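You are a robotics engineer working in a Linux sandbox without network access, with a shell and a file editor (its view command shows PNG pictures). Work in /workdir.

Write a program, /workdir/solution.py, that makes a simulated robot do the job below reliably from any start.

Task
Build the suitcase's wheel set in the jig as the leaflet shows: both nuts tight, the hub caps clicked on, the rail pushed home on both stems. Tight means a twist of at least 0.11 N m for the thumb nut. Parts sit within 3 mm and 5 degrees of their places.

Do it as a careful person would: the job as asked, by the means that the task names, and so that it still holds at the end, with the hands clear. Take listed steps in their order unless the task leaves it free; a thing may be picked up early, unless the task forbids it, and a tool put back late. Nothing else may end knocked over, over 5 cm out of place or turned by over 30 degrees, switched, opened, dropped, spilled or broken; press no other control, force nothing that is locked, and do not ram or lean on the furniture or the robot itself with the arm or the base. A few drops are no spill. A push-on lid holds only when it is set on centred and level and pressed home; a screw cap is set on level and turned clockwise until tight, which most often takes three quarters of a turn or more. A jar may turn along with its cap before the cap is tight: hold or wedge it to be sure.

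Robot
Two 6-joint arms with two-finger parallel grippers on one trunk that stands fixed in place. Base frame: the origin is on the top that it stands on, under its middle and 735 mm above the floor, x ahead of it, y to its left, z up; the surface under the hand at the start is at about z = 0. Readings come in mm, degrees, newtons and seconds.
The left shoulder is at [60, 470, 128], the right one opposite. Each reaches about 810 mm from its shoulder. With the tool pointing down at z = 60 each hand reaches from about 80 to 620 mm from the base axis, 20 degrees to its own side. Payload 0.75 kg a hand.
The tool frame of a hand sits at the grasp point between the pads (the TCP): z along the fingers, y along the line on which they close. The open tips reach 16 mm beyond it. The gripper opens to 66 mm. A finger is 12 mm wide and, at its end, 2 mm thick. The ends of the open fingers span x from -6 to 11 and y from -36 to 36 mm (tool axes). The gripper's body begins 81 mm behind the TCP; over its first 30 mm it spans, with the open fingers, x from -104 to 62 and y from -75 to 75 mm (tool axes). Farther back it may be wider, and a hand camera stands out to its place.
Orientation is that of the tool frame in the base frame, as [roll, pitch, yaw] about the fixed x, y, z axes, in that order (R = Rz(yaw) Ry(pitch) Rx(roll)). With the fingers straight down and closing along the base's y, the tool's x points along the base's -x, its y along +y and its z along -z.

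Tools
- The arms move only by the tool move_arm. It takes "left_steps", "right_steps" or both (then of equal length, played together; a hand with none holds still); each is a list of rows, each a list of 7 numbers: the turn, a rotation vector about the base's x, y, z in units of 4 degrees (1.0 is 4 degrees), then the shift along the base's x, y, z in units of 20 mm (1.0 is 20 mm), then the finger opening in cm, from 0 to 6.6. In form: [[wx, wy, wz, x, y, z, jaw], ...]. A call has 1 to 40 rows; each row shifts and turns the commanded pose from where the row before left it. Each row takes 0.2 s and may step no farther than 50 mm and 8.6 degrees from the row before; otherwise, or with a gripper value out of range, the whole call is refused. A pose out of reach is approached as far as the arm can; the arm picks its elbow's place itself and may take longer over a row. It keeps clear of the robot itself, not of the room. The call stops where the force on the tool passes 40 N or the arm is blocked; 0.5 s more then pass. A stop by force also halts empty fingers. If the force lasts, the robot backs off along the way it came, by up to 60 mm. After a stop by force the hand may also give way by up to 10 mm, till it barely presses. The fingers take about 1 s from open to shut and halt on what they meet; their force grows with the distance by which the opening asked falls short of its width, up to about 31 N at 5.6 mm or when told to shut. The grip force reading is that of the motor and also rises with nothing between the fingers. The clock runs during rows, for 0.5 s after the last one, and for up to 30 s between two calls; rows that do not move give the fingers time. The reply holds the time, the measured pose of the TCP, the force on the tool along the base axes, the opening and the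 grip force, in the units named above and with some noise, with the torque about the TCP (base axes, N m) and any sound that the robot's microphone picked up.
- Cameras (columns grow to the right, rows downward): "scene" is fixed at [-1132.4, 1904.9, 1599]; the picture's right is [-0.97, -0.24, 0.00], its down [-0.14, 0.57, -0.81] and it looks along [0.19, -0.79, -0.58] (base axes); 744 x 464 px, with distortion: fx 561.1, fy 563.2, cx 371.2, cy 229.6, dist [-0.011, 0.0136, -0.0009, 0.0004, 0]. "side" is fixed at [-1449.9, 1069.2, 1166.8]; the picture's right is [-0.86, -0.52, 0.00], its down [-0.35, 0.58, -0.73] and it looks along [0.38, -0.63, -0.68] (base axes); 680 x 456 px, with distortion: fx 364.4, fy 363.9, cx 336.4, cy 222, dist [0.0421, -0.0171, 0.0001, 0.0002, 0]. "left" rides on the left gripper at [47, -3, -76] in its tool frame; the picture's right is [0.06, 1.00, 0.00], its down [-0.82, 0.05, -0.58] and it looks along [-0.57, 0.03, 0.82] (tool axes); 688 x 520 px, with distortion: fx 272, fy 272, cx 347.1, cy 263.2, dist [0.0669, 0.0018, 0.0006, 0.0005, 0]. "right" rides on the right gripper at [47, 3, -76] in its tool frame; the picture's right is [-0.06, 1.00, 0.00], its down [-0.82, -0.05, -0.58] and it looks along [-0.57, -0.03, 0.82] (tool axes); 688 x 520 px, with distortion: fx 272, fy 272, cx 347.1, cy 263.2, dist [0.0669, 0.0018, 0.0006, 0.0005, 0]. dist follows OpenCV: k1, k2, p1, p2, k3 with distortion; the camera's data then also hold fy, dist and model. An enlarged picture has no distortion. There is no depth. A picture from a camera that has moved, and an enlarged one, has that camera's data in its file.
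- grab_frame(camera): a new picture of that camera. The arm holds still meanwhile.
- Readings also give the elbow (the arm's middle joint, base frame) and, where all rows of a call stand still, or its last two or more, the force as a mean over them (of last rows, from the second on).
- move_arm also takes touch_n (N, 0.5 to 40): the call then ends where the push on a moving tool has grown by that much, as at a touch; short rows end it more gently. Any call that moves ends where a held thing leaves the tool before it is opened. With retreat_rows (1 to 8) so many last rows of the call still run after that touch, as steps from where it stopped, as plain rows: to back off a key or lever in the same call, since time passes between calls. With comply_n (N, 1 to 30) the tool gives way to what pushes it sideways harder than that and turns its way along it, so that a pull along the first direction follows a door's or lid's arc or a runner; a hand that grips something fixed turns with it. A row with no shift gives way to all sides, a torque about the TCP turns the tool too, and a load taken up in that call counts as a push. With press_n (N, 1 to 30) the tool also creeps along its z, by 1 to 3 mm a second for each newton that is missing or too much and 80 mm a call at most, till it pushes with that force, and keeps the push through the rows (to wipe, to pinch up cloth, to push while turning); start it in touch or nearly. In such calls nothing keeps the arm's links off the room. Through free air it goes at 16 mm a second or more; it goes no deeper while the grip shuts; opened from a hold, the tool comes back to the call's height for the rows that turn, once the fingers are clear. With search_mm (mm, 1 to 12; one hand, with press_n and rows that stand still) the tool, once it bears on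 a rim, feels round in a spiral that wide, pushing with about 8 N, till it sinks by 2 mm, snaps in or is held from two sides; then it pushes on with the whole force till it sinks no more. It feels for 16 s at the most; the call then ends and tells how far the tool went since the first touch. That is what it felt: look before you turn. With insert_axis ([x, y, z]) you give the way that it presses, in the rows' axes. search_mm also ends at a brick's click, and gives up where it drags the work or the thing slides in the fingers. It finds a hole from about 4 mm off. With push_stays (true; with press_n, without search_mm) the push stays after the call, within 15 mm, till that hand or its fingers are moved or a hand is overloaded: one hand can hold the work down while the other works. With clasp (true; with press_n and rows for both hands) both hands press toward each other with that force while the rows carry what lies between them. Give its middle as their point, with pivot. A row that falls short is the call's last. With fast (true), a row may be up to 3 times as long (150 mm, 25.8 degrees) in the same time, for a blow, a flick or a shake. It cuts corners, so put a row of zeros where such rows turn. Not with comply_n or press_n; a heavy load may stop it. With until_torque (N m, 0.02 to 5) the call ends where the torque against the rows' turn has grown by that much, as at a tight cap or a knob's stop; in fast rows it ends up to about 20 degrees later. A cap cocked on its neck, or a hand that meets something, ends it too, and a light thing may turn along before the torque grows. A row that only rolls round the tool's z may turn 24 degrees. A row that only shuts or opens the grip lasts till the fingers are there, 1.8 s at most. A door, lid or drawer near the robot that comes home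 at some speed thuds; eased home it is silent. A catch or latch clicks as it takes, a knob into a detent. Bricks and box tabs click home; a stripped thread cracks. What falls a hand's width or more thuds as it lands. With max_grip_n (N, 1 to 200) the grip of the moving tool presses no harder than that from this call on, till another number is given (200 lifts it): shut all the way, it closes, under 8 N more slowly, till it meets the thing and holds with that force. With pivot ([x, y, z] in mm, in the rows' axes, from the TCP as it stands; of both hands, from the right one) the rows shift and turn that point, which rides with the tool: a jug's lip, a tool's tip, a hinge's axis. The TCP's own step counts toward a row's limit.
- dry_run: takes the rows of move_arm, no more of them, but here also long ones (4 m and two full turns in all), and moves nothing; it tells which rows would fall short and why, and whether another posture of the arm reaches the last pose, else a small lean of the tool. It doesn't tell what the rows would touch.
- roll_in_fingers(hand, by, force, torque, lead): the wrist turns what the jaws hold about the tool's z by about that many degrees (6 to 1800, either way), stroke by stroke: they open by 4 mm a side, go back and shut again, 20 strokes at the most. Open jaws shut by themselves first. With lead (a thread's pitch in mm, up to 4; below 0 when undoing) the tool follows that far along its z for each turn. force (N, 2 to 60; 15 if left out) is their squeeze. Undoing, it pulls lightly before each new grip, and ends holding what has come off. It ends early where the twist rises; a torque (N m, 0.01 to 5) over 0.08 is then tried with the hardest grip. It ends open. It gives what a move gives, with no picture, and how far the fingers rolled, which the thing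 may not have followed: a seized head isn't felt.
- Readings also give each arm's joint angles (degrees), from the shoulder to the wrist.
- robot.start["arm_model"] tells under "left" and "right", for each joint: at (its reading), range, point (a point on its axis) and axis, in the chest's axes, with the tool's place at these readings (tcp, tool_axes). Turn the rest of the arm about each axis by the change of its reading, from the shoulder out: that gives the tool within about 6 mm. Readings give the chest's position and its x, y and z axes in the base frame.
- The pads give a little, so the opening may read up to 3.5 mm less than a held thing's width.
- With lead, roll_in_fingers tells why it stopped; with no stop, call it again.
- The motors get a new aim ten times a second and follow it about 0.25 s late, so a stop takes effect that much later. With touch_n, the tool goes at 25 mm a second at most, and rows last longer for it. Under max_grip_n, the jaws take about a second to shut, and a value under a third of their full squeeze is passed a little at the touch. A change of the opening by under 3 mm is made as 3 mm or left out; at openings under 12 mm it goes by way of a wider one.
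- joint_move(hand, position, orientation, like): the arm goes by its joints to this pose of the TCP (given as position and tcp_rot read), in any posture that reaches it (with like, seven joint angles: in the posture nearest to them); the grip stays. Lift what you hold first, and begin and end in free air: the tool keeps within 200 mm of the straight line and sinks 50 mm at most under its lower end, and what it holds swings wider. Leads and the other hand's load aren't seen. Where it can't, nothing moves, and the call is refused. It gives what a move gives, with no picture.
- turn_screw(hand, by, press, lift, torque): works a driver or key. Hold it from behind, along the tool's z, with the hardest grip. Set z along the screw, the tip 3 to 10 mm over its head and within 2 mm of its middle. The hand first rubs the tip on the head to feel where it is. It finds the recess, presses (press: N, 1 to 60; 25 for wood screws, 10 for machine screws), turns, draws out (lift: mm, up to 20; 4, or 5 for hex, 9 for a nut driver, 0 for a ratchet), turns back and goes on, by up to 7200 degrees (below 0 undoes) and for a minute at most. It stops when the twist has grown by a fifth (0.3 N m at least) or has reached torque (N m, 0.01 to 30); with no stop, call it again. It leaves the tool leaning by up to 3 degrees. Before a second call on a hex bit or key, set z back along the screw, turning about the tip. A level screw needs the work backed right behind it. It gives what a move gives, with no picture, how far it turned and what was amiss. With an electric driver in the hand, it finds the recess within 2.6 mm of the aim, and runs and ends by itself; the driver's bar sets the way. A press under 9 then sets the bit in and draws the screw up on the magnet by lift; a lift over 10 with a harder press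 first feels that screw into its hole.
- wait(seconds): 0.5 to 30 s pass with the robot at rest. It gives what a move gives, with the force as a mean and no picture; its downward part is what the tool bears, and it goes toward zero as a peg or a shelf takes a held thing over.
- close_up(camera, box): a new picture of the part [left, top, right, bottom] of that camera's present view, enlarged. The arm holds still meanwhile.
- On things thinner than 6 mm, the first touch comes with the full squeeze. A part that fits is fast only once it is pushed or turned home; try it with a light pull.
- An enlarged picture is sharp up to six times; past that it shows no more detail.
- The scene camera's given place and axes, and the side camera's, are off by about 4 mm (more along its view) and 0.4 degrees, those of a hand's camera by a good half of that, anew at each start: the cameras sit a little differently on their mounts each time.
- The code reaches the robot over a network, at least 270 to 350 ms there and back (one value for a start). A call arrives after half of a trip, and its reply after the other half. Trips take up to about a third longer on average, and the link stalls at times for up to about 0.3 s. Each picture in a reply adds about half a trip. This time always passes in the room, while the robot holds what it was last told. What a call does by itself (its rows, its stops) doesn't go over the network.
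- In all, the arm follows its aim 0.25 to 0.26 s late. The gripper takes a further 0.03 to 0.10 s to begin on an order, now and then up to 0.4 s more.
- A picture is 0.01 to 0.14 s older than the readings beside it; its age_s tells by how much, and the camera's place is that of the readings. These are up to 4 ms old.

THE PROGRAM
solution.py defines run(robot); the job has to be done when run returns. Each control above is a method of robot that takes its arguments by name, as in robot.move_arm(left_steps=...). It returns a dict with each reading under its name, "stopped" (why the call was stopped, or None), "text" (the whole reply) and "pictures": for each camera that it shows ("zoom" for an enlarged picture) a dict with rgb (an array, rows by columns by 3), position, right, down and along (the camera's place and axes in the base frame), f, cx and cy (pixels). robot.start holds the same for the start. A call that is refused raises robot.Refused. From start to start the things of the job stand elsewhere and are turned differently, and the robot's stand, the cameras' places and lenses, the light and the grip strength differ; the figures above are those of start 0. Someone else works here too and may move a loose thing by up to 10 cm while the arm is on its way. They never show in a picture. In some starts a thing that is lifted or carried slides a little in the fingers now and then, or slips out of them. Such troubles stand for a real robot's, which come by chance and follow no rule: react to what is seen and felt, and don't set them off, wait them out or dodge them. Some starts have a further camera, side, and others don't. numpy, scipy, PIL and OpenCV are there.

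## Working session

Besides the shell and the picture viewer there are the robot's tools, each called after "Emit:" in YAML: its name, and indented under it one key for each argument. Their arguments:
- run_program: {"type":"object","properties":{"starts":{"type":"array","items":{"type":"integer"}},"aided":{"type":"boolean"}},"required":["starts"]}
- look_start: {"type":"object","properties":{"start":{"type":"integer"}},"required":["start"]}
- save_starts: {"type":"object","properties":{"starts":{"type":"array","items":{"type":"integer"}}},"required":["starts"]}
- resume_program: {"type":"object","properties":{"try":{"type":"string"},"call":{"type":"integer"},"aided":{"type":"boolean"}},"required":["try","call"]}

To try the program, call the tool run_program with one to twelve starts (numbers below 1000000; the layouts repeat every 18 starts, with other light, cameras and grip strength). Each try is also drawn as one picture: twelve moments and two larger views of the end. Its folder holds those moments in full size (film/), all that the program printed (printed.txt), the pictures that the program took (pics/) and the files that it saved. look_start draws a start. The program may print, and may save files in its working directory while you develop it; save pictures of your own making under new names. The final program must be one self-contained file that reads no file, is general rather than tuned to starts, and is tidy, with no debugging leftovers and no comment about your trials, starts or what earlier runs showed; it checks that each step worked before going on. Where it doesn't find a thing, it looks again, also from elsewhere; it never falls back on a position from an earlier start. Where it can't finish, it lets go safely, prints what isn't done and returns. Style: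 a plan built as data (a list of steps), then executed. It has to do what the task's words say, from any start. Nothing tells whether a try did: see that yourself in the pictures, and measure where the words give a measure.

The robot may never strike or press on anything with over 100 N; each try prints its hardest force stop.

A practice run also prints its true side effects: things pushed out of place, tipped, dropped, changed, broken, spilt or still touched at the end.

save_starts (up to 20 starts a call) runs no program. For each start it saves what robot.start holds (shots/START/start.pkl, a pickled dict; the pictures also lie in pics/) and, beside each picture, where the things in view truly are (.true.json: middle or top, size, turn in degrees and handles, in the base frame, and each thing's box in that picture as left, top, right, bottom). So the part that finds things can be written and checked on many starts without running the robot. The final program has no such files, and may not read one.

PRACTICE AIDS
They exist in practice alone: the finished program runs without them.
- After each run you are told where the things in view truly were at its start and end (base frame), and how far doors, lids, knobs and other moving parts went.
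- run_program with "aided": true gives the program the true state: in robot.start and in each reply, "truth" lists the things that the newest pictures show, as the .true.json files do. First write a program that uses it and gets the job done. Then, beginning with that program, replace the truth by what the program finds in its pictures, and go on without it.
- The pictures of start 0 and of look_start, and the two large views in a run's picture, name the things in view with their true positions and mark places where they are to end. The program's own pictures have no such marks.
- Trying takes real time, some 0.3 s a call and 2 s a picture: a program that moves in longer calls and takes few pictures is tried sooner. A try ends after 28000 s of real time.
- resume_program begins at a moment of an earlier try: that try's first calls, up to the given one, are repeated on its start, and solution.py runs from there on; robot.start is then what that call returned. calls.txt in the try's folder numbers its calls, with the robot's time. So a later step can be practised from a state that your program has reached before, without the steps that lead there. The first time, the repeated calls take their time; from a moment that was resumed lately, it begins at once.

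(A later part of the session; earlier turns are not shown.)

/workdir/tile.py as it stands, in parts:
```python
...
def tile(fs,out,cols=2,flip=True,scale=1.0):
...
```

```bash
cd /workdir; cat m/b_vis.py; cat m/d_world.py
```

```text
# ---------------------------------------------------------------- seeing

TABLE_TINT = np.array([-0.22, -0.17])  # log(red / green) and log(blue / green) of the table in white light
FINGER_SHADE = np.array([[0, 228], [272, 184], [278, 240], [170, 519], [0, 519]])  # an open finger, with a margin
RED, BRASS, BLUE, PALE, STEEL, GREY = (1, -1, 0), (1, 0, -1), (0, -1, 1), (0.3, 0.2, 0.5), (-0.6, 0, 1), None


def colour_ratios(rgb):
    smooth = cv2.GaussianBlur(rgb, (0, 0), 0.8) + 3
    return np.log(smooth[..., 0] / smooth[..., 1]), np.log(smooth[..., 2] / smooth[..., 1]), smooth[..., 1]


def colour_cast(pictures):
    """A camera's cast, from the green table that fills the top of its pictures."""
    a, b, light = colour_ratios(np.vstack([p["rgb"][:200:2, ::2] for p in pictures]).astype(np.float32))
    lit = light > 50
    table = lit & (a + b > -1.0) & (a < np.percentile(a[lit], 15) + 0.08) & (b < 0.1)
    return np.array([np.median(a[table]), np.median(b[table])]) - TABLE_TINT


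class View:
    """A picture without its colour cast, and the place and axes of the camera that took it."""

    def __init__(self, picture, cast, place, axes):
        self.rgb = picture["rgb"] * np.exp([-cast[0], 0, -cast[1]]).astype(np.float32)
        self.f, self.middle = picture["f"], np.array([picture["cx"], picture["cy"]])
        self.distortion = np.array(picture.get("dist", np.zeros(5)), float)
        self.place, self.axes = place, axes

    def project(self, points):
        local = (np.asarray(points, float) - self.place) @ self.axes
        x, y = np.moveaxis(local[..., :2] / np.maximum(local[..., 2:], 1e-3), -1, 0)
        k1, k2, p1, p2 = self.distortion[:4]
        r2 = x * x + y * y
        k = 1 + k1 * r2 + k2 * r2 * r2
        bent = [x * k + 2 * p1 * x * y + p2 * (r2 + 2 * x * x), y * k + p1 * (r2 + 2 * y * y) + 2 * p2 * x * y]
        return np.clip(np.stack(bent, -1) * self.f + self.middle, -1e4, 1e4)

    def contains(self, pixels, margin=2):
        return np.all((pixels > margin) & (pixels < np.array(self.rgb.shape[1::-1]) - 1 - margin), -1)

    def slide(self, point, z):
        """The point at height z that lies behind this one in the picture."""
        ray = np.asarray(point, float) - self.place
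        return self.place + ray * (z - self.place[2]) / ray[..., 2:]

    def sample(self, image, points):
        pixels = self.project(points).astype(np.float32)
        return cv2.remap(image, pixels, None, cv2.INTER_LINEAR, borderMode=cv2.BORDER_CONSTANT)

    def fit(self, outline, colour, guess, yaw=0.0, span=2.0):
        """Lay an outline on the edges where a colour fades outward; None if too little of it shows."""
        if colour is GREY:
            a, b, _ = colour_ratios(self.rgb)
            image = -100 * np.minimum(abs(a) + abs(b), 0.4)
        else:
            image = self.rgb @ np.array(colour, np.float32)
        centre, growth = np.array(guess, float), 0.0
        pixel = max(np.linalg.norm(centre - self.place) / self.f, 0.12)
        for reach in (span, min(span, 1 + 2 * pixel), min(span, 0.4 + 2 * pixel)):
            turn = about(2, yaw)
            arms, normals = outline.points @ turn.T, outline.normals @ turn.T
            points = centre + arms + growth * normals
            points[np.sum((self.place - points) * normals, 1) > 0, 2] -= outline.depth
            steps = np.linspace(-1, 1, 61) * (reach + 2 * pixel)
            lines = points[:, None] + normals[:, None] * steps[:, None]
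            seen = self.contains(self.project(lines)).all(1)
            if seen.sum() < 0.4 * len(seen):
                return None
            pace = steps[1] - steps[0]
            slope = -ndimage.gaussian_filter1d(self.sample(image, lines), max(0.7 * pixel / pace, 0.8), order=1, mode="nearest")
            peak = np.where(abs(steps) <= reach, slope, -np.inf).argmax(1).clip(1, 59)
            before, top, after = (slope[np.arange(len(peak)), peak + k] for k in (-1, 0, 1))
            shifts = steps[peak] + pace * np.clip(0.5 * (before - after) / np.minimum(before - 2 * top + after, -1e-6), -1, 1)
            trust = seen * np.clip(top / max(np.percentile(top[seen], 60), 1e-6), 0, 1) ** 2
            system = np.column_stack([normals[:, :2], np.radians(np.cross(arms, normals)[:, 2]), np.ones(len(arms))])
            weights = trust
            for scale in (reach, reach / 2, 2 * pixel, pixel, 0.6 * pixel, 0.6 * pixel):
                normal = system.T @ (system * weights[:, None]) + np.diag([1e-3, 1e-3, 1e-5, 0.5])
                change = np.linalg.solve(normal, system.T @ (weights * shifts) - [0, 0, 0, 0.5 * growth])
                misses = shifts - system @ change
                weights = trust / (1 + (misses / scale) ** 2) ** 2
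            centre[:2] += change[:2]
            yaw, growth = yaw + change[2], growth + change[3]
        share = np.mean((abs(misses) < 0.15 + 0.6 * pixel) & (trust > 0.1))
        return Fit(centre, yaw, growth, share, np.median(top[seen]) / pace * pixel)


@dataclass
class Fit:
    centre: np.ndarray
    yaw: float
    growth: float  # how much wider than its outline the thing looks
    share: float  # how much of the outline lies on edges
    contrast: float


@dataclass
class Outline:
    points: np.ndarray
    normals: np.ndarray
    depth: float = 0.0  # where the side has the top's colour, the near edge lies this much lower


def circle(radius, depth=0.0):
    normals = unit(np.arange(48) * 7.5)
    return Outline(radius * normals, normals, depth)


def polyline(*edges, depth=0.0, pitch=2.5):
    """An outline of straight edges ((x0, y0), (x1, y1)), each running anticlockwise."""
    points, normals = [], []
    for start, end in np.array(edges, float):
        length = np.linalg.norm(end - start)
        n = max(int(length / pitch), 2)
        points += [[*(start + (end - start) * (k + 0.5) / n), 0] for k in range(n)]
        normals += [[(end - start)[1] / length, (start - end)[0] / length, 0]] * n
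    return Outline(np.array(points), np.array(normals), depth)


class Plan:
    """A view laid flat at one height, one cell to the millimetre, with the cells sorted by colour."""

    def __init__(self, view, low, high, z):
        self.view, self.corner = view, np.array([*np.floor(low), z])
        rows, columns = (np.ceil(high) - np.floor(low)).astype(int)
        cells = np.moveaxis(np.mgrid[:rows, :columns, :1], 0, -1)[:, :, 0] + self.corner
        pixels = view.project(cells).astype(np.float32)
        clear = np.ones(view.rgb.shape[:2], np.float32)
        cv2.fillPoly(clear, [FINGER_SHADE, FINGER_SHADE * [-1, 1] + [694, 0]], 0)
        clear, a, b, light = (cv2.remap(layer, pixels, None, cv2.INTER_LINEAR) for layer in (clear, *colour_ratios(view.rgb)))
        self.seen = (clear > 0.99) & (apart(cells, view.place) < 1.3 * (view.place[2] - z))
        table = (a < -0.1) & (b < -0.03) & (a + b < -0.24)
        grey = ~table & (abs(a) < 0.16) & (b > -0.3) & (b < 0.17)
        colours = {"table": table, "grey": grey, "black": grey & (light < 0.62 * ndimage.maximum_filter(light, 19)),
                   "red": (a > 0.38) & (b > -0.35), "brass": (a > 0.12) & (b < -0.95),
                   "blue": (b >= 0.17) & (a < 0.15), "wood": (a > -0.03) & (b < -0.22)}
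        self.colours = {name: (mask & self.seen).astype(np.float32) for name, mask in colours.items()}

    @classmethod
    def below(cls, view, z=10.0):
        """A plan of all that the view shows from steeply above."""
        rays = np.array([[x, y, 1.0] for x in (-1.2, 0, 1.2) for y in (-0.9, -0.3, 0.3)]) @ view.axes.T
        drop = np.maximum(-rays[:, 2], np.hypot(*rays[:, :2].T) / 1.3)
        corners = view.place[:2] + rays[:, :2] * ((view.place[2] - z) / drop)[:, None]
        return cls(view, corners.min(0), corners.max(0), z)

    @classmethod
    def around(cls, view, middle, half, z=10.0):
        return cls(view, np.asarray(middle[:2]) - half, np.asarray(middle[:2]) + half, z)

    def match(self, bands, least):
        """Points round which each band (colour, inner and outer radius, wanted or not) looks as it should."""
        score = np.ones(self.seen.shape, np.float32)
        for colour, inner, outer, wanted in bands:
            radii = np.hypot(*np.mgrid[-int(outer):int(outer) + 1, -int(outer):int(outer) + 1])
            band = ((radii >= inner) & (radii <= outer)).astype(np.float32)
            hits, seen = (cv2.filter2D(layer, -1, band / band.sum(), borderType=cv2.BORDER_CONSTANT)
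                          for layer in (self.colours[colour], self.seen.astype(np.float32)))
            share = np.clip(hits / np.maximum(seen, 0.1), 0, 1)
            score *= (share if wanted else (1 - share) ** 2) * (seen > (0.85 if wanted else 0.6))
        labels, count = ndimage.label(score > least)
        return [self.corner + [*cell, 0] for cell in ndimage.center_of_mass(score, labels, range(1, count + 1))]

    def patches(self, colour, least, most):
        """The cells of every patch of this colour whose area lies in this range."""
        labels, _ = ndimage.label(self.colours[colour])
        for label, box in enumerate(ndimage.find_objects(labels), 1):
            cells = np.argwhere(labels[box][..., None] == label)
            if least < len(cells) < most:
                yield cells + [box[0].start, box[1].start, 0] + self.corner


@dataclass(eq=False)
class Kind:
    """What a kind of part looks like, and how it is held."""
    name: str
    outline: Outline
    colour: tuple  # weights of red, green and blue whose sum falls at the outline
    face: float  # height of the outline over the part's foot
    bands: tuple = ()
    width: float = 0.0  # between the fingers
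    tips: float = 0.0  # height of the fingertips over the part's foot
    height: float = 0.0
    foot: float = 0.0  # height of the foot where the part is laid out


LEG_EDGES = (((-49, -24.6), (-30.3, -24.6)), ((-30.3, -24.6), (-7.5, -11.1)), ((-5.3, 10.4), (-30, 0.7)), ((-30, 0.7), (-49, 0.7)))
LEG_BOSS = unit(np.arange(-105, 100, 12.0))


def leg_outline(side=1):
    edges = polyline(*LEG_EDGES)
    flip = [1, side, 1]
    return Outline(np.vstack([edges.points, 11.8 * LEG_BOSS]) * flip, np.vstack([edges.normals, LEG_BOSS]) * flip, 13.0)


RAIL_OUTLINE = polyline(((-97, -11), (97, -11)), ((97, 11), (-97, 11)), depth=43, pitch=8)
RAIL_ENDS = polyline(((100, -8), (100, 8)), ((-100, 8), (-100, -8)), pitch=1.5)
RAIL_OUTLINE = Outline(np.vstack([RAIL_OUTLINE.points, RAIL_ENDS.points]), np.vstack([RAIL_OUTLINE.normals, RAIL_ENDS.normals]), 43.0)

AXLE = Kind("axle", circle(13.4), PALE, 8.0, (("grey", 6, 11.5, True), ("grey", 16.5, 19.5, False)), 8.0, 30.0, 62.0)
WHEEL = Kind("wheel", circle(18.8), PALE, 12.0, (("black", 20.5, 24, True), ("grey", 13.5, 17, True), ("black", 13.5, 17, False)), 52.0, 2.0, 12.0)
BEARING = Kind("bearing", circle(9.7), RED, 13.0, (("red", 7, 9, True), ("red", 13, 16, False)), 22.0, 6.0, 13.0)
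LEG = Kind("leg", leg_outline(), BLUE, 13.0, (), 23.5, 2.0, 13.0)
WASHER = Kind("washer", circle(15.4), PALE, 4.0, (("grey", 7.5, 14, True), ("grey", 19, 22, False)), 31.0, -1.0, 4.0, 18.0)
NUT = Kind("nut", circle(12.5), BRASS, 9.0, (("brass", 6.5, 11, True), ("brass", 18, 21, False)), 26.0, 2.0, 9.0)
CAP = Kind("cap", circle(15.8, 9.0), BLUE, 12.5, (("blue", 0, 14, True), ("blue", 23, 27, False)), 32.0, 3.0, 12.5)
RAIL = Kind("rail", RAIL_OUTLINE, GREY, 43.0, (), 22.0, 22.0, 43.0)
SCREW = Kind("screw", circle(4.0), STEEL, 18.0, (("wood", 0, 2.5, False), ("wood", 5.7, 7.3, True)))
PARTS = (AXLE, WHEEL, BEARING, LEG, WASHER, NUT, CAP, RAIL)
LANDMARKS = (WHEEL, BEARING, WASHER, NUT, SCREW)


def guesses(plan, kind):
    """Rough places and turns at which a part of this kind may lie."""
    if kind is LEG:
        for cells in plan.patches("blue", 800, 2600):
            middle = plan.view.slide(cells.mean(0), 7.0)
            along = heading(np.linalg.eigh(np.cov(cells[:, :2].T))[1][:, 1])
            for yaw in (along - LEG_SLANT, along - LEG_SLANT + 180):
                yield middle - about(2, yaw) @ LEG_MIDDLE, yaw
    elif kind is RAIL:
        grey = cv2.resize(plan.colours["grey"], None, fx=0.25, fy=0.25, interpolation=cv2.INTER_AREA)
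        offsets, best = np.moveaxis(np.mgrid[-32:33, -32:33], 0, -1) * 4.0, (0.0,)
        for yaw in range(0, 180, 4):
            along, across = np.moveaxis(abs(offsets @ about(2, yaw)[:2, :2]), -1, 0)
            body, ends = (along < 98) & (across < 10), (along > 108) & (along < 128) & (across < 10)
            flanks = (along < 98) & (across > 14) & (across < 45)
            pattern = body / body.sum() - 0.5 * flanks / flanks.sum() - 0.5 * ends / ends.sum()
            score = cv2.filter2D(grey, -1, pattern.astype(np.float32), borderType=cv2.BORDER_CONSTANT)
            best = max(best, (score.max(), yaw, np.unravel_index(score.argmax(), score.shape)))
        if best[0] > 0.6:
            yield plan.view.slide(plan.corner + [4 * best[2][0] + 1.5, 4 * best[2][1] + 1.5, 0], 21.0), best[1]
    else:
        for point in plan.match(kind.bands, 0.62 if kind is CAP else 0.45):
            yield plan.view.slide(point, kind.foot + kind.face - kind.outline.depth / 2), 0.0


LEG_MIDDLE, LEG_SLANT = np.array([-21.0, -6.6, 0.0]), 19.0


def detect(plan, kind):
    """The fitted outlines of all parts of this kind that a plan shows."""
    found = []
    for point, yaw in guesses(plan, kind):
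        if kind is RAIL:
            return [Fit(np.array([*point[:2], RAIL.face]), yaw, 0.0, 1.0, 0.0)]
        span = {"leg": 5.0, "screw": 1.5}.get(kind.name, 2.5)
        fit = plan.view.fit(kind.outline, kind.colour, [*point[:2], kind.foot + kind.face], yaw, span)
        if fit and fit.share > 0.65 and abs(fit.growth) < (0.7 if kind is AXLE else 1.1) and all(apart(fit.centre, f.centre) > 5 for f in found):
            found.append(fit)
    return found


# ---------------------------------------------------------------- the bench

BOARD_TOP = 18.0
SCREW_PLACES = np.array([[x, y, 0.0] for x in (-71, 71) for y in (-116, 116)])
POCKET_PLACES = np.array([[41.0, -68.5, 0.0], [41.0, 81.5, 0.0]])
MAP_LOW, MAP_HIGH = np.array([-140.0, -700.0]), np.array([780.0, 420.0])


@dataclass(eq=False)
class Thing:
    kind: Kind
    foot: np.ndarray  # the middle of its underside; of a leg, that of its eye
    yaw: float = 0.0
    fitted: bool = False  # a wheel with a bearing in it

    def discs(self):
        """Middles and radii of circles that cover it from above."""
        if self.kind is RAIL:
            local = [(x, 0, 12) for x in range(-90, 91, 10)]
        elif self.kind is LEG:
            local = [(0, 0, 12), (-18, -6, 13), (-39, -12, 16), (-58, -12, 6), (-71, -12, 6)]
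        else:
            local = [(0, 0, max(self.kind.width / 2, 13 if self.kind is AXLE else 0))]
        local = np.array(local, float)
        return self.foot + (local * [1, 1, 0]) @ about(2, self.yaw).T, local[:, 2]


def gather(fits, radius):
    """Fits from many views in groups that lie together, the largest group first."""
    groups = []
    for fit in fits:
        group = next((g for g in groups if apart(g[0].centre, fit.centre) < radius), None)
        groups.append([fit]) if group is None else group.append(fit)
    return sorted(groups, key=lambda group: -sum(fit.share for fit in group))


def find_jig(screws):
    """The board's middle and turn, from the four screws in its corners."""
    groups = gather(screws, 4)
    points = np.array([np.median([fit.centre for fit in group], 0) for group in groups]).reshape(-1, 3)
    best = (0, None, None)
    for first in points[:12]:
        for second in points[:12]:
            for a, b in ((0, 1), (2, 3), (0, 3), (1, 2)):
                yaw = wrap(heading(second - first) - heading(SCREW_PLACES[b] - SCREW_PLACES[a]))
                corners = first + (SCREW_PLACES - SCREW_PLACES[a]) @ about(2, yaw).T
                corner, group = np.nonzero(apart(corners[:, None], points[None]) < 4)
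                votes = sum(len(groups[g]) for g in group)
                if abs(yaw) < 45 and len(set(corner)) >= 3 and votes > best[0]:
                    best = (votes, corner, group)
    if not best[0]:
        return None
    local, seen = SCREW_PLACES[best[1]], points[best[2]]
    a, b = local - local.mean(0), seen - seen.mean(0)
    yaw = np.degrees(np.arctan2(np.cross(a, b)[:, 2].sum(), np.sum(a * b)))
    return seen.mean(0) - about(2, yaw) @ local.mean(0), yaw


class Bench:
    """Where the jig, the loose parts and all other things are."""

    def __init__(self, plans):
        self.things = []
        for kind, wanted in zip(PARTS, PART_COUNTS):
            groups = gather([fit for plan in plans for fit in detect(plan, kind)], 45 if kind is RAIL else 10)
            groups = [g for g in groups if self.on_table(g[0].centre)][:wanted]
            for group in groups:
                yaws = [group[0].yaw + wrap(fit.yaw - group[0].yaw, 180) for fit in group]
                foot = np.median([fit.centre for fit in group], 0) - [0, 0, kind.face]
                self.things.append(Thing(kind, foot, np.median(yaws)))
        seen, table, wood = np.zeros((3, *(MAP_HIGH - MAP_LOW).astype(int)), np.float32)
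        for plan in plans:
            move = np.float32([[1, 0, plan.corner[1] - MAP_LOW[1]], [0, 1, plan.corner[0] - MAP_LOW[0]]])
            for total, layer in ((seen, plan.seen.astype(np.float32)), (table, plan.colours["table"]), (wood, plan.colours["wood"])):
                total += cv2.warpAffine(layer, move, total.shape[::-1], flags=cv2.INTER_NEAREST)
        loose = np.zeros(seen.shape, np.uint8)
        for thing in self.things:
            for middle, radius in zip(*thing.discs()):
                cv2.circle(loose, (middle[:2] - MAP_LOW)[::-1].astype(int).tolist(), int(radius + 5 + 0.4 * thing.kind.height), 1, -1)
        wooden = ndimage.binary_fill_holes(ndimage.binary_opening(wood > 0.5 * seen, np.ones((17, 17))))
        other = (table + wood <= 0.55 * seen) & (loose == 0) & ~ndimage.binary_dilation(wooden, iterations=5)
        self.wood, self.other = self.distances(wooden), self.distances(ndimage.binary_opening(other, np.ones((3, 3))))

    @staticmethod
    def on_table(point):
        return 0 < point[0] < 680 and -600 < point[1] < 300

    @staticmethod
    def distances(mask):
        """The distance to the mask, below zero within it."""
        outside, inside = (cv2.distanceTransform(m.astype(np.uint8), cv2.DIST_L2, 5) for m in (~mask, mask))
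        return outside - inside

    def room(self, points, ignore=()):
        """The level distance from each point to the nearest thing that reaches up to it."""
        points = np.asarray(points)
        cells = np.moveaxis(points[..., :2] - MAP_LOW, -1, 0)
        wood, other = (ndimage.map_coordinates(layer, cells, order=0, mode="nearest") for layer in (self.wood, self.other))
        z = points[..., 2]
        room = np.minimum(other + 0.3 * z, np.where(z < BOARD_TOP + 2, wood, np.inf))
        for thing in self.things:
            if thing not in ignore:
                middles, radii = thing.discs()
                gap = (apart(points[..., None, :], middles) - radii).min(-1)
                room = np.minimum(room, np.where(z < thing.foot[2] + thing.kind.height + 4, gap, np.inf))
        return room


# ---------------------------------------------------------------- choosing grasps

FINGERTIP = 16.0  # how far the tips reach beyond the TCP
BODY = np.array([[-104, 25, -81], [-104, -25, -81], [-104, 0, -81], [-60, 30, -81], [-60, -30, -81], [62, 35, -81], [62, -35, -81],
                 [62, 0, -81], [20, 75, -81], [20, -75, -81], [-20, 75, -81], [-20, -75, -81]], float)
TRAVEL, HOVER = 145.0, 70.0  # the TCP's height on its way, and its rise over a grasp to look


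def hand_points(opening):
    """Points on the outside of the fingers and the gripper's body, in the tool frame."""
    fingers = [[x, side * (opening / 2 + 2 + 0.42 * up), FINGERTIP - up]
               for up in (0, 10, 22, 38, 58) for side in (-1, 1) for x in (-6 - 0.12 * up, 2, 10 + 0.12 * up)]
    return np.vstack([fingers, BODY])


def opening_for(kind):
    return min(kind.width + 16, FULL_OPENING)


def grasp_pose(thing, yaw, tilt=0.0, toward=0.0):
    """The pose that takes the thing between the fingertips, with the tool leaning toward a heading."""
    pose = make_pose(thing.foot, yaw, tilt * unit(toward - 90)[:2])
    axes = axes_of(pose)
    corners = np.array([[x, y * thing.kind.width / 2, FINGERTIP] for x in (-6, 6) for y in (-1, 1)])
    pose[:2] -= (axes @ [0, 0, FINGERTIP - 5])[:2]
    pose[2] += thing.kind.tips - (corners @ axes.T)[:, 2].min()
    return pose


def hover_over(pose):
    """Where the hand looks from before it goes down to this pose."""
    return pose + [*(-HOVER * axes_of(pose)[:, 2]), 0, 0, 0]


def grasps(bench, arm, thing, upright):
    """(cost, yaw, tilt, toward) of the grasps that the arm reaches, the best first."""
    bearing = arm.bearing_to(thing.foot)
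    if thing.kind is LEG:
        yaws = [(thing.yaw + LEG_GRIP + slant + half, 0.05 * abs(slant)) for slant in (0, -10, 7) for half in (0, 180)]
    elif thing.kind is RAIL:
        yaws = [(thing.yaw, 0), (thing.yaw + 180, 0)]
    else:
        yaws = [(bearing + turn, 0) for turn in range(-160, 161, 10)]
    found, points = [], hand_points(opening_for(thing.kind))
    for yaw, cost in yaws:
        yaw = bearing + wrap(yaw - bearing)
        ahead = bearing + wrap(yaw - bearing, 180)
        headings = (ahead, (ahead + bearing) / 2, bearing) if thing.kind is LEG else (ahead,)
        for tilt, toward in [(0, 0)] + [(t, h) for t in (8, 14, 20, 27, 34) for h in headings if not upright]:
            pose = grasp_pose(thing, yaw, tilt, toward)
            sideways = tilt * abs(np.sin(np.radians(toward - yaw)))
            if sideways < 24 and arm.reaches(pose, 32) and arm.reaches(hover_over(pose), 28):
                tight = np.maximum(7 - bench.room(pose[:3] + points @ axes_of(pose).T, [thing]), 0)
                crowding = 0.3 * np.sum(tight[:-len(BODY)] ** 2) ** 0.5 + 0.15 * np.sum(tight[-len(BODY):] ** 2) ** 0.5
                found.append((cost + crowding + ((yaw - bearing) / 130) ** 2 + 0.04 * tilt + 0.2 * sideways, yaw, tilt, toward))
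    return sorted(found)


LEG_GRIP = 15.0  # the fingers stand this much askew on a leg's eye, clear of its neck
PART_COUNTS = (2, 4, 4, 2, 2, 2, 2, 1)
```

```bash
cd /workdir; cat runs/013_start0/log.txt | cut -c1-260; ls runs/013_start0; ls runs/013_start0/pics | tr '\n' ' '; head -30 runs/013_start0/calls.txt
```

```text
== 0 survey the bench (call 0, t 0, cpu 1)
31 calibrated left 41 0.03 [-0. 0.11 0. 1.87 0.52 -0.08 0.98 0.54 -2.31 -0.17 0.13]
70 calibrated right 77 0.08 [ 0.06 0.03 -0.51 2.08 3.38 -2.32 3.03 1.34 -3.59 -0.15 -0.12]
70 aligned [-0.93 -1.15] 139
70 jig [ 328.69 -175.05 18. ] -0.48 ((axle 212.00 -241.00) (axle 534.00 -478.00) (wheel 223.00 38.00) (wheel 142.00 -37.00) (wheel 462.00 -90.00) (wheel 605.00 56.00) (bearing 454.00 10.00) (bearing 269.00 148.00) (bearing 448.00 -194.00) (bearing 511.00 187.0
== 1 axle 1 in its pocket (call 71, t 154, cpu 45)
71 grasp axle right 0.00 [56.5 0. 0. ]
73 sight axle [ 211.38 -241.03 0. ] 0.36 0.09 0.92
76 at grasp [ 0.01 1.56 1.45 0.35 0.31 -0.19]
77 gap 6.80 [ 0.11 1.36 1.04 0.25 0.3 -0.19]
78 hold axle [ 1.5 -0. 47.04] ([-0.19 -0.31 0. ] -0.00 0.04 0.56)
81 hold axle [ 1.86 -0.01 47.03] ([-0.43 0.05 0. ] -0.00 0.23 0.48)
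90 engaged [1.82 0.36 2.77]
91 sunk 12.00 3 6.04 [ 1.7 0.74 2.06 0.25 0.34 -0.9 ] (-3.47 -2.51 18.61) 6.50
92 sunk 12.00 3 6.07 [ 2.74 1.93 2.1 0.38 0.78 -1.16] (-1.98 -0.77 16.06) 6.50
93 sunk 12.00 3 5.88 [ 2.94 2.16 1.91 -0.18 0.92 -1.12] (-1.46 -0.11 15.32) 6.50
94 sunk 12.00 3 5.75 [ 3.25 2.21 1.78 -0.27 0.82 -1.26] (-0.13 -0.60 16.27) 6.50
95 sunk 12.00 3 5.64 [ 3.26 2.2 1.67 0.15 0.84 -1.33] (1.13 0.74 17.95) 6.50
96 sunk 12.00 3 5.18 [ 3.15 1.85 1.19 -0.22 0.91 -1.18] (0.04 0.22 14.99) 6.50
97 sunk 12.00 3 4.78 [ 3.05 1.83 0.79 -0.1 0.83 -1.2 ] (0.50 -0.71 14.87) 6.80
98 sunk 12.00 3 4.61 [ 2.94 1.66 0.61 0.11 0.85 -1.08] (1.19 0.15 15.97) 6.50
99 sunk 12.00 3 4.52 [ 3.04 1.58 0.51 0.12 0.97 -1.07] (-1.60 -1.26 14.61) 6.50
100 sunk 12.00 3 4.43 [ 3.04 1.56 0.41 -0.38 0.88 -1.08] (-0.97 -1.48 14.47) 6.50
101 sunk 12.00 5 4.33 [ 3.05 1.56 0.31 -0.48 0.87 -1.08] (-0.51 -1.28 18.30) 6.50
105 inspect axle ([ 2.14 -0.52 0. ] 0.00 0.35 0.35) [-36.09 31.72 164.17]
== 2 axle 2 in its pocket (call 106, t 210, cpu 45)
106 grasp axle right 0.00 [-0.99 0. 0. ]
109 sight axle [ 533.68 -477.97 0. ] 0.30 0.35 0.92
112 at grasp [ 0.89 -0.49 -0.47 -0.19 -0.01 0.06]
113 gap 6.50 [ 1.2 -0.81 -0.61 -0.09 -0.01 -0.14]
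114 hold axle [ 1.32 0. 45.39] ([0.13 0.17 0. ] 0.00 0.34 0.50)
117 hold axle [ 1.2 0.17 45.39] ([-0.87 -0.27 0. ] -0.00 -0.04 0.40)
126 engaged [-1.41 -0.06 -1.72]
127 sunk 12.00 3 1.09 [ 0.81 1.28 -2.91 -0.05 0.3 -0.17] (1.82 2.37 14.95) 6.50
128 sunk 12.00 5 0.82 [ 1.43 1.47 -3.16 -0.06 0.54 -0.37] (2.54 3.58 15.52) 6.50
132 inspect axle ([-0.85 0.38 0. ] 0.00 0.18 0.50) [-40.29 -21.58 162.16]
== 3 bearing 1 in its wheel (call 133, t 250, cpu 46)
  #134 dry_run: every row is in reach
134 grasp wheel right 0.00 [79.26 0. 0. ]
134 grasp bearing right 0.00 [35.36 0. 0. ]
137 sight bearing [ 448.58 -194.46 0. ] 0.30 -0.32 1.00
140 at grasp [ 0.77 0.74 0.36 -0.04 0.07 -0.01]
141 gap 20.50 [ 0.67 0.65 0.46 0.06 0.07 -0.01]
142 hold bearing [ 0.94 -0. 22.46] ([ 0.22 -0.1 0. ] 0.00 -0.30 1.00)
  #143 dry_run: every row is in reach
143 grasp wheel right 0.00 [79.26 0. 0. ]
146 sight wheel [141.22 -36.72 0. ] 1.04 -0.33 0.81
148 hold bearing [ 0.81 -0.21 22.46] ([-0.48 -0.42 0. ] -0.00 -0.33 1.00)
152 engaged [-0.34 -0.47 -1.26]
153 sunk 6 8 -1.61 [ 0.06 2.34 -4.6 0.12 0.65 -0.28] (-0.83 0.65 15.53) 20.50
158 pressed 0 [ 1.37 3.35 4.51 0.06 0.61 -0.24] (1.08 3.33 15.80)
159 pressed 8 [ 1.34 3.38 1.31 0.03 1.12 -0.27] (0.79 0.56 16.66)
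160 pressed 16 [ 1.53 3.89 -1.19 0.09 1.6 -0.39] (-1.27 -2.61 24.71)
161 pressed 20 [ 1.89 5.28 -1.36 0.08 1.99 -0.48] (-0.76 -2.45 33.46)
164 inspect bearing ([0.51 1.42 0. ] -0.00 -0.14 0.40) [-14.45 -48.57 171.04]
== 4 lower wheel 1 (call 165, t 295, cpu 46)
  #166 dry_run: every row is in reach
166 grasp wheel right 0.00 [79.38 0. 0. ]
168 sight wheel [141.92 -31.56 0. ] 5.21 -0.34 1.00
171 at grasp [ 0.47 -0.54 -0.97 -0.3 -0.26 0.01]
172 gap 50.20 [ 0.05 0.13 -1.81 -0.12 -0.21 -0.21]
173 hold wheel [ 0.09 0. 16.19] ([-0.45 0.21 0. ] -0.00 -0.62 1.00)
176 hold wheel [-0.03 0.48 16.19] ([-0.36 -0.19 0. ] 0.00 -0.69 1.00)
181 engaged [-0.22 0.17 -0.25]
182 sunk 64.00 0 -0.72 [ 0.59 0.46 -5.72 0.05 -0.13 0.05] (0.33 0.71 2.34) 50.20
183 sunk 20.00 4 14.21 [ 7.17 4.62 -34.81 -0.24 1.89 -2.11] (0.00 1.06 24.75) 50.20
187 inspect bearing ([0.19 0.29 0. ] 0.00 -0.09 0.44) [-40.72 9.95 150.57]
== 5 bearing 2 in its wheel (call 188, t 327, cpu 46)
  #189 dry_run: every row is in reach
189 grasp wheel right 0.00 [72.26 0. 0. ]
189 grasp bearing right 0.56 [50.6 14. 50.6]
192 sight bearing [454.09 10.44 0. ] 0.67 -0.32 1.00
195 at grasp [-0.7 -1.17 -2.09 -0.2 -0.44 0.35]
196 gap 20.50 [ 0.25 -0.38 -1.86 -0.22 -0.14 0.09]
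197 hold bearing [ 2.34 0. 21.18] ([-0.28 -0.22 0. ] -0.00 -0.41 1.00)
197 set down (192.00 -44.00 0.00) -3.10 [191.34 -46.37 21.12 72.78 13.22 -4.1 ]
  #204 dry_run: every row is in reach
204 grasp bearing right 0.00 [72.74 0. 0. ]
206 sight bearing [192.05 -44.35 0. ] 0.18 -0.44 1.00
209 at grasp [ 0.26 0.3 -0.09 0.16 -0.05 0. ]
210 gap 20.10 [-0.25 0.31 -0.38 -0.04 -0.02 0.09]
211 hold bearing [ 0.21 -0. 21.62] ([-0.56 -0.5 0. ] 0.00 -0.59 1.00)
  #212 dry_run: every row is in reach
212 grasp wheel right 0.00 [72.26 0. 0. ]
215 sight wheel [222.2 38.09 0. ] 0.47 -0.31 0.81
217 hold bearing [ 0.85 0.38 21.62] ([ 0.07 -0.21 0. ] 0.00 -0.61 0.96)
226 engaged [ 0.32 -0.51 -0.12]
227 sunk 6 8 0.94 [ 1.21 2.29 -2.05 -0.02 0.64 -0.25] (0.90 1.74 14.56) 20.10
232 pressed 0 [ 0.48 0.32 3.86 -0.09 0.12 -0.06] (-0.72 -1.31 10.13)
233 pressed 8 [ 1.47 2.31 2.41 -0.13 0.87 -0.34] (0.15 1.99 16.86)
234 pressed 16 [ 2.45 4.49 2.09 -0.16 1.52 -0.58] (0.54 4.53 23.38)
235 pressed 20 [ 2.69 4.99 1.81 -0.18 1.9 -0.73] (0.18 2.32 25.59)
238 inspect bearing ([-0.14 -2. 0. ] -0.00 0.30 0.33) [-19.9 -46.42 168.25]
== 6 lower wheel 2 (call 239, t 400, cpu 47)
  #240 dry_run: every row is in reach
240 grasp wheel right 0.00 [72.3 0. 0. ]
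242 sight wheel [227.08 49.63 0. ] 12.53 -0.31 1.00
  #243 dry_run: every row is in reach
243 grasp wheel right 0.00 [72.18 0. 0. ]
246 sight wheel [227.11 49.94 0. ] 0.31 -0.33 1.00
249 at grasp [ 0.44 -0.22 -0.6 0.01 -0.19 -0.05]
250 gap 50.90 [ 0.23 -0.6 -1.09 0.01 -0.16 0.05]
251 hold wheel [-0.55 0. 16.91] ([0.1 0.45 0. ] 0.00 0.13 0.35)
254 hold wheel [-1.01 0.04 16.91] ([-0.7 -0.09 0. ] -0.00 0.05 0.33)
257 engaged [ 0.15 -0.74 5.37]
258 sunk 64.00 0 8.97 [ 4.28 2.31 3.95 -0.21 1.02 -1.19] (3.70 3.30 11.60) 50.90
259 sunk 20.00 4 -2.61 [ -0.82 3.79 -51.61 0.1 0.32 -0.12] (1.73 4.44 9.93) 43.30
263 inspect bearing ([0.62 1.76 0. ] -0.00 0.28 0.54) [-51.22 8.68 149.43]
== 7 leg 1 (call 264, t 435, cpu 48)
  #265 dry_run: every row is in reach
265 grasp leg right 0.04 [109.84 0. 0. ]
268 sight leg [112.82 96.82 0. ] 0.76 -0.07 0.92
271 at grasp [ 0.81 -0.39 -4.33 -0.18 -0.31 0.01]
FAILED b, *arguments)
                                                                   ~~~~~~^^^^^^^^^^^^^^^^^
  File "solution.py", line 1107, in slide_on
    arm, hold = self.arm, self.fetch(self.next_loose(kind))
                          ~~~~~~~~~~^^^^^^^^^^^^^^^^^^^^^^^
  File "solution.py", line 1034, in fetch
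    taken = self.pick(thing)
  File "solution.py", line 943, in pick
    return arm, self.close_on(arm, thing, grasp_pose(thing, *grasp))
                ~~~~~~~~~~~~~^^^^^^^^^^^^^^^^^^^^^^^^^^^^^^^^^^^^^^^
  File "solution.py", line 955, in close_on
    raise Setback(f"the fingers did not get down round the {kind.name}")
<run_path>.Setback: the fingers did not get down round the leg

calls.txt
film
film.png
log.txt
pics
printed.txt
solution.py
state1.pkl.gz
state2.pkl.gz
state3.pkl.gz
state4.pkl.gz
state5.pkl.gz
state6.pkl.gz
state7.pkl.gz
000_left.json 000_left.png 000_right.json 000_right.png 000_scene.json 000_scene.png 000_side.json 000_side.png 007_left.json 007_left.png 009_left.json 009_left.png 012_left.json 012_left.png 014_left.json 014_left.png 017_left.json 017_left.png 019_left.json 019_left.png 022_left.json 022_left.png 024_left.json 024_left.png 027_left.json 027_left.png 029_left.json 029_left.png 033_left.json 033_left.png 036_left.json 036_left.png 038_left.json 038_left.png 044_right.json 044_right.png 046_right.json 046_right.png 049_right.json 049_right.png 052_right.json 052_right.png 054_right.json 054_right.png 057_right.json 057_right.png 059_right.json 059_right.png 062_right.json 062_right.png 064_right.json 064_right.png 067_right.json 067_right.png 069_right.json 069_right.png 072_right.json 072_right.png 074_right.json 074_right.png 077_right.json 077_right.png 080_right.json 080_right.png 083_right.json 083_right.png 085_right.json 085_right.png 088_right.json 088_right.png 092_right.json 092_right.png 098_zoom.json 098_zoom.png 101_zoom.json 101_zoom.png 129_zoom.json 129_zoom.png 133_right.json 133_right.png 139_zoom.json 139_zoom.png 142_zoom.json 142_zoom.png 159_zoom.json 159_zoom.png 164_right.json 164_right.png 170_zoom.json 170_zoom.png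 174_right.json 174_right.png 177_zoom.json 177_zoom.png 194_zoom.json 194_zoom.png 198_right.json 198_right.png 204_zoom.json 204_zoom.png 207_zoom.json 207_zoom.png 219_zoom.json 219_zoom.png 224_right.json 224_right.png 230_zoom.json 230_zoom.png 240_right.json 240_right.png 245_zoom.json 245_zoom.png 249_right.json 249_right.png 251_zoom.json 251_zoom.png 274_zoom.json 274_zoom.png 278_right.json 278_right.png 282_right.json 282_right.png 287_zoom.json 287_zoom.png 291_zoom.json 291_zoom.png 300_zoom.json 300_zoom.png 306_right.json 306_right.png 1 1.3 s joint_move
2 3.4 s move_arm
3 4.5 s joint_move
4 7.2 s move_arm
5 9.6 s move_arm
6 9.9 s grab_frame
7 11.8 s move_arm
8 12.2 s grab_frame
9 14.9 s move_arm
10 15.2 s grab_frame
11 17.4 s move_arm
12 17.7 s grab_frame
13 20.0 s move_arm
14 20.4 s grab_frame
15 22.2 s move_arm
16 22.5 s grab_frame
17 25.9 s move_arm
18 26.4 s grab_frame
19 29.3 s move_arm
20 29.6 s grab_frame
21 32.2 s move_arm
22 32.6 s grab_frame
23 35.7 s move_arm
24 36.0 s grab_frame
25 37.8 s move_arm
26 40.8 s move_arm
27 41.1 s grab_frame
28 44.2 s move_arm
29 44.5 s grab_frame
30 47.3 s move_arm
```

```bash
cd /workdir; cat tile.py; rm -f v/a.png; python -c "
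from tile import tile
tile(['runs/013_start0/pics/%s.png'%n for n in ['098_zoom','101_zoom','129_zoom','142_zoom','159_zoom','194_zoom','207_zoom','219_zoom','274_zoom']],'v/a.png',3,scale=0.6)"; cat fr4.py; python fr4.py runs/009_start0 | head -60
```

```text
import cv2,numpy as np,sys,glob
def tile(fs,out,cols=2,flip=True,scale=1.0):
    a=[]
    for f in fs:
        im=cv2.imread(f) if isinstance(f,str) else f
        if flip: im=im[::-1,::-1]
        c=np.zeros((520,688,3),np.uint8); h,w=min(520,im.shape[0]),min(688,im.shape[1]); c[:h,:w]=im[:h,:w]
        if isinstance(f,str): cv2.putText(c,f.split('/')[-1],(4,16),0,0.55,(0,255,255),1)
        a.append(c)
    while len(a)%cols: a.append(np.zeros_like(a[0]))
    im=np.vstack([np.hstack(a[i:i+cols]) for i in range(0,len(a),cols)])
    if scale!=1: im=cv2.resize(im,None,fx=scale,fy=scale,interpolation=cv2.INTER_AREA)
    cv2.imwrite(out,im)
import sys; exec(open('src/e_kin.py').read())
exec(open('fr1.py').read().split('LL=pickle')[0].split('\n',1)[1])
h='right'; off=None
L=pickle.load(open(sys.argv[1]+'/log.pkl','rb'))
dp=np.zeros(3); dR=np.eye(3)
for e in L:
    r=e['r']; p,R=rpose(r,h); q=ik(h,p,R); pc,Rc=e['cmd']
    qc=ik(h,pc+dp,Rc@dR); w=np.concatenate([r.get(h+'_mean force',r[h+'_contact_force']),r[h+'_wrist_torque']])
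    f=lambda v:' '.join(f'{x:5.1f}' for x in v); Z=rz(q[0]).T
    if e['tag'] not in('sweep','jm','side5','up'): print(e['tag'][:7].ljust(7),'e',f(qc-q),'|dp',f(Z@(pc+dp-p)),'|F',f(Z@w[:3]),'|M',np.round(Z@w[3:],2),'|t200',f(-(jac(h,q,200).T@w)[:5]),'STOP' if r['stopped'] else '')
    if r['stopped']: dp=p-pc; dR=Rc.T@R
above   e   0.0  -1.4  -0.1   0.2  -0.1   0.2 |dp   2.3   0.8   9.0 |F   7.9  -0.4  -0.3 |M [-0.03  0.2  -0.03] |t200   0.2   0.2   2.5   0.1   1.4 
near    e   0.0   0.1   0.1   0.3  -0.1   0.0 |dp  -0.1   0.8  -0.9 |F   2.1  -0.5   3.2 |M [-0.06  0.17  0.04] |t200   0.1   1.2   1.4   0.1   0.2 
press2  e   0.1   0.7   0.0   0.1   0.0   0.2 |dp  -1.5   0.7  -4.5 |F   0.9  -0.9  12.7 |M [-0.07  0.23 -0.02] |t200   0.3   4.4   3.2   0.2  -0.0 
press2  e   0.1   1.4   0.0   0.1   0.0   0.2 |dp  -2.8   0.7  -8.7 |F  -3.0  -0.7  18.6 |M [-0.07  0.13  0.04] |t200   0.2   6.2   3.2   0.2  -0.7 
press2  e   0.1   2.1   0.0   0.1   0.1   0.2 |dp  -4.1   0.7 -12.9 |F  -8.3  -1.9  22.3 |M [ 0.02 -0.09  0.  ] |t200   0.7   7.2   2.3   0.3  -1.6 
press2  e   0.1   2.7   0.1   0.1  -0.1   0.2 |dp  -5.4   0.7 -17.1 |F  -9.8  -0.8  27.8 |M [ 0.06 -0.04 -0.04] |t200   0.3   9.0   3.0   0.1  -1.9 
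press2  e   0.0   3.3   0.2   0.2  -0.2   0.1 |dp  -6.8   0.7 -21.3 |F -13.0  -0.1  33.9 |M [ 0.06 -0.05  0.02] |t200   0.0  10.8   3.3  -0.0  -2.6 
press2  e   0.1   4.0   0.3   0.4  -0.5   0.0 |dp  -7.9   1.5 -26.1 |F -14.5  -1.3  37.8 |M [-0.02  0.21  0.05] |t200   0.4  11.8   3.3   0.3  -3.2 STOP
press23 e   0.0   0.7   0.8  -0.1   0.4   0.1 |dp  -7.8  -0.2  -7.3 |F   9.5  -0.9  12.1 |M [-0.05  0.14  0.  ] |t200   0.3   5.1   6.4   0.2   1.8 
press23 e   0.1   1.4   1.5  -0.3   0.9   0.3 |dp -15.6  -0.3 -14.5 |F  18.1  -1.1  15.1 |M [-0.    0.05  0.  ] |t200   0.4   7.0  10.5   0.2   3.6 
press23 e   0.1   2.1   2.2  -0.3   1.2   0.2 |dp -23.1  -0.1 -21.1 |F  23.9  -1.3  23.7 |M [ 0.01  0.02 -0.03] |t200   0.5  10.6  14.8   0.2   4.8 
press23 e   0.1   3.0   2.9  -0.1   1.7   0.0 |dp -31.2   0.3 -28.0 |F  28.1  -1.1  29.2 |M [-0.03 -0.1   0.01] |t200   0.4  13.1  17.9   0.2   5.8 STOP
press23 e  -0.0   0.4   1.0  -0.3   0.3   0.3 |dp  -8.4  -0.8  -6.3 |F  12.7  -0.1   7.5 |M [ 0.05  0.02 -0.03] |t200   0.1   3.9   6.6  -0.0   2.5 
side0   e   0.4   0.4   1.0  -0.2   0.4   0.1 |dp  -8.5   1.8  -6.4 |F  13.2  -1.7   7.7 |M [ 0.05  0.04 -0.05] |t200   0.7   3.9   6.9   0.2   2.6 
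side0   e   0.6   0.4   1.0   0.2   0.4   0.0 |dp  -8.5   4.3  -6.4 |F  11.4  -3.6   9.5 |M [ 0.04  0.11 -0.11] |t200   1.4   4.4   6.5   0.5   2.2 
side0   e   0.2   0.5   0.9   0.1   0.5   0.3 |dp  -8.3   1.7  -6.4 |F   9.9  -2.4   7.6 |M [-0.12 -0.02  0.02] |t200   0.8   3.6   5.6   0.5   2.0 
side0   e  -0.1   0.5   0.9  -0.1   0.2   0.3 |dp  -7.4  -0.8  -6.5 |F   6.8  -0.7   6.1 |M [-0.01 -0.3   0.  ] |t200   0.2   3.1   4.4   0.1   1.7 
side0   e  -0.2   0.5   0.8  -0.6   0.3   0.4 |dp  -7.1  -3.2  -6.4 |F   9.0   2.2   8.3 |M [0.04 0.06 0.01] |t200  -0.8   3.7   5.4  -0.4   1.7 
side0   e  -0.6   0.6   0.7  -0.9   0.3   0.4 |dp  -6.5  -6.0  -6.3 |F   5.8   4.5   7.0 |M [ 0.03 -0.05  0.03] |t200  -1.6   3.1   3.9  -0.7   1.2 
side0   e  -0.4   0.6   0.7  -0.4   0.3  -0.3 |dp  -6.6  -3.5  -6.3 |F   9.7   2.2  10.0 |M [ 0.14  0.17 -0.03] |t200  -0.7   4.3   6.0  -0.5   1.8 
side0   e   0.1   0.6   0.6  -0.5   0.4   0.0 |dp  -6.6  -0.8  -6.3 |F   9.8  -0.7   7.8 |M [ 0.04  0.15 -0.03] |t200   0.3   3.5   5.5   0.1   1.8 
side3   e   0.4   0.6   0.6   0.8   0.4   0.3 |dp  -6.7   4.8  -6.2 |F   9.6  -5.1  10.0 |M [-0.14  0.12  0.05] |t200   1.8   4.3   6.0   0.9   1.8 
side3   e   0.9   0.6   0.6   1.3   0.4  -0.1 |dp  -6.8   9.2  -6.0 |F   7.7  -8.5  10.2 |M [-0.21  0.07  0.05] |t200   3.0   4.3   5.3   1.5   1.5 
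side3   e   0.5   0.6   0.6   0.0   0.5  -0.1 |dp  -6.7   3.3  -6.1 |F   6.9  -4.1   9.3 |M [-0.01 -0.05 -0.05] |t200   1.5   4.0   5.0   0.6   1.5 
side3   e  -0.1   0.6   0.7  -0.6   0.3  -0.0 |dp  -6.5  -2.5  -6.5 |F   7.1   0.9   7.8 |M [ 0.11 -0.1  -0.07] |t200  -0.2   3.5   4.7  -0.3   1.5 
side3   e  -0.6   0.7   0.6  -1.7   0.3  -0.1 |dp  -6.2  -8.1  -6.5 |F   8.8   6.5  11.2 |M [ 0.19  0.19 -0.12] |t200  -2.2   4.6   5.9  -1.2   1.6 
side3   e  -1.1   0.7   0.5  -2.4   0.4   0.4 |dp  -6.1 -13.0  -6.1 |F   6.5  10.2  12.7 |M [ 0.31  0.21 -0.12] |t200  -3.5   4.9   5.4  -1.9   1.2 
side3   e  -0.8   0.7   0.5  -0.8   0.5   0.6 |dp  -6.3  -7.3  -6.1 |F   6.6   6.5  10.2 |M [0.04 0.18 0.05] |t200  -2.4   4.0   4.8  -1.0   1.2 
side3   e  -0.2   0.7   0.5  -0.1   0.5   0.4 |dp  -6.2  -1.5  -6.2 |F   2.9   0.7   5.2 |M [-0.03 -0.24  0.01] |t200  -0.3   2.3   2.6  -0.1   0.8 
side4   e  -0.1   0.6   0.3  -0.2   0.2   0.1 |dp  -3.9  -1.0  -4.6 |F   1.8   0.1   1.8 |M [-0.   -0.18 -0.01] |t200  -0.0   1.0   1.3  -0.0   0.5 
side4   e   0.0   0.4   0.2  -0.3   0.2   0.3 |dp  -2.5  -0.8  -2.9 |F   1.2   0.7   0.5 |M [ 0.04 -0.18 -0.03] |t200  -0.2   0.5   0.8  -0.2   0.4 
side4   e  -0.0   0.6   0.2  -0.1  -0.6   0.2 |dp  -0.3  -0.6  -4.4 |F  -1.2   0.1   8.9 |M [0.02 0.31 0.01] |t200  -0.1   2.6   1.3  -0.0  -0.6 
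side4   e   0.0   0.8   0.2  -0.2  -2.3   0.3 |dp   5.3  -0.3  -5.7 |F -12.7   0.5  23.2 |M [-0.05  0.68  0.04] |t200  -0.2   6.0  -0.2  -0.0  -3.4 
side4   e   0.0   1.4  -0.2  -0.3  -2.2   0.2 |dp   7.0  -0.7  -7.3 |F -17.9   0.6  27.7 |M [-0.03  0.79 -0.02] |t200  -0.2   7.0  -1.0  -0.1  -4.4 
side4   e  -0.1   1.6  -0.2  -0.4  -3.6   0.2 |dp  10.9  -1.5  -8.8 |F -21.0  -0.3  29.9 |M [0.03 0.08 0.01] |t200   0.1   8.3  -0.9   0.0  -4.2 STOP
side4   e   0.0  -0.1  -0.1   0.1   0.0   0.0 |dp   0.6   0.6   0.8 |F  -2.0  -0.1  -1.6 |M [ 0.06 -0.2  -0.05] |t200   0.1  -0.5  -0.9  -0.1  -0.2 
side4   e   0.0  -0.2  -0.2   0.2  -0.1  -0.0 |dp   2.0   0.7   1.7 |F  -0.2   0.1  -2.1 |M [-0.04 -0.18  0.02] |t200  -0.0  -0.5  -0.4   0.0   0.2 
```

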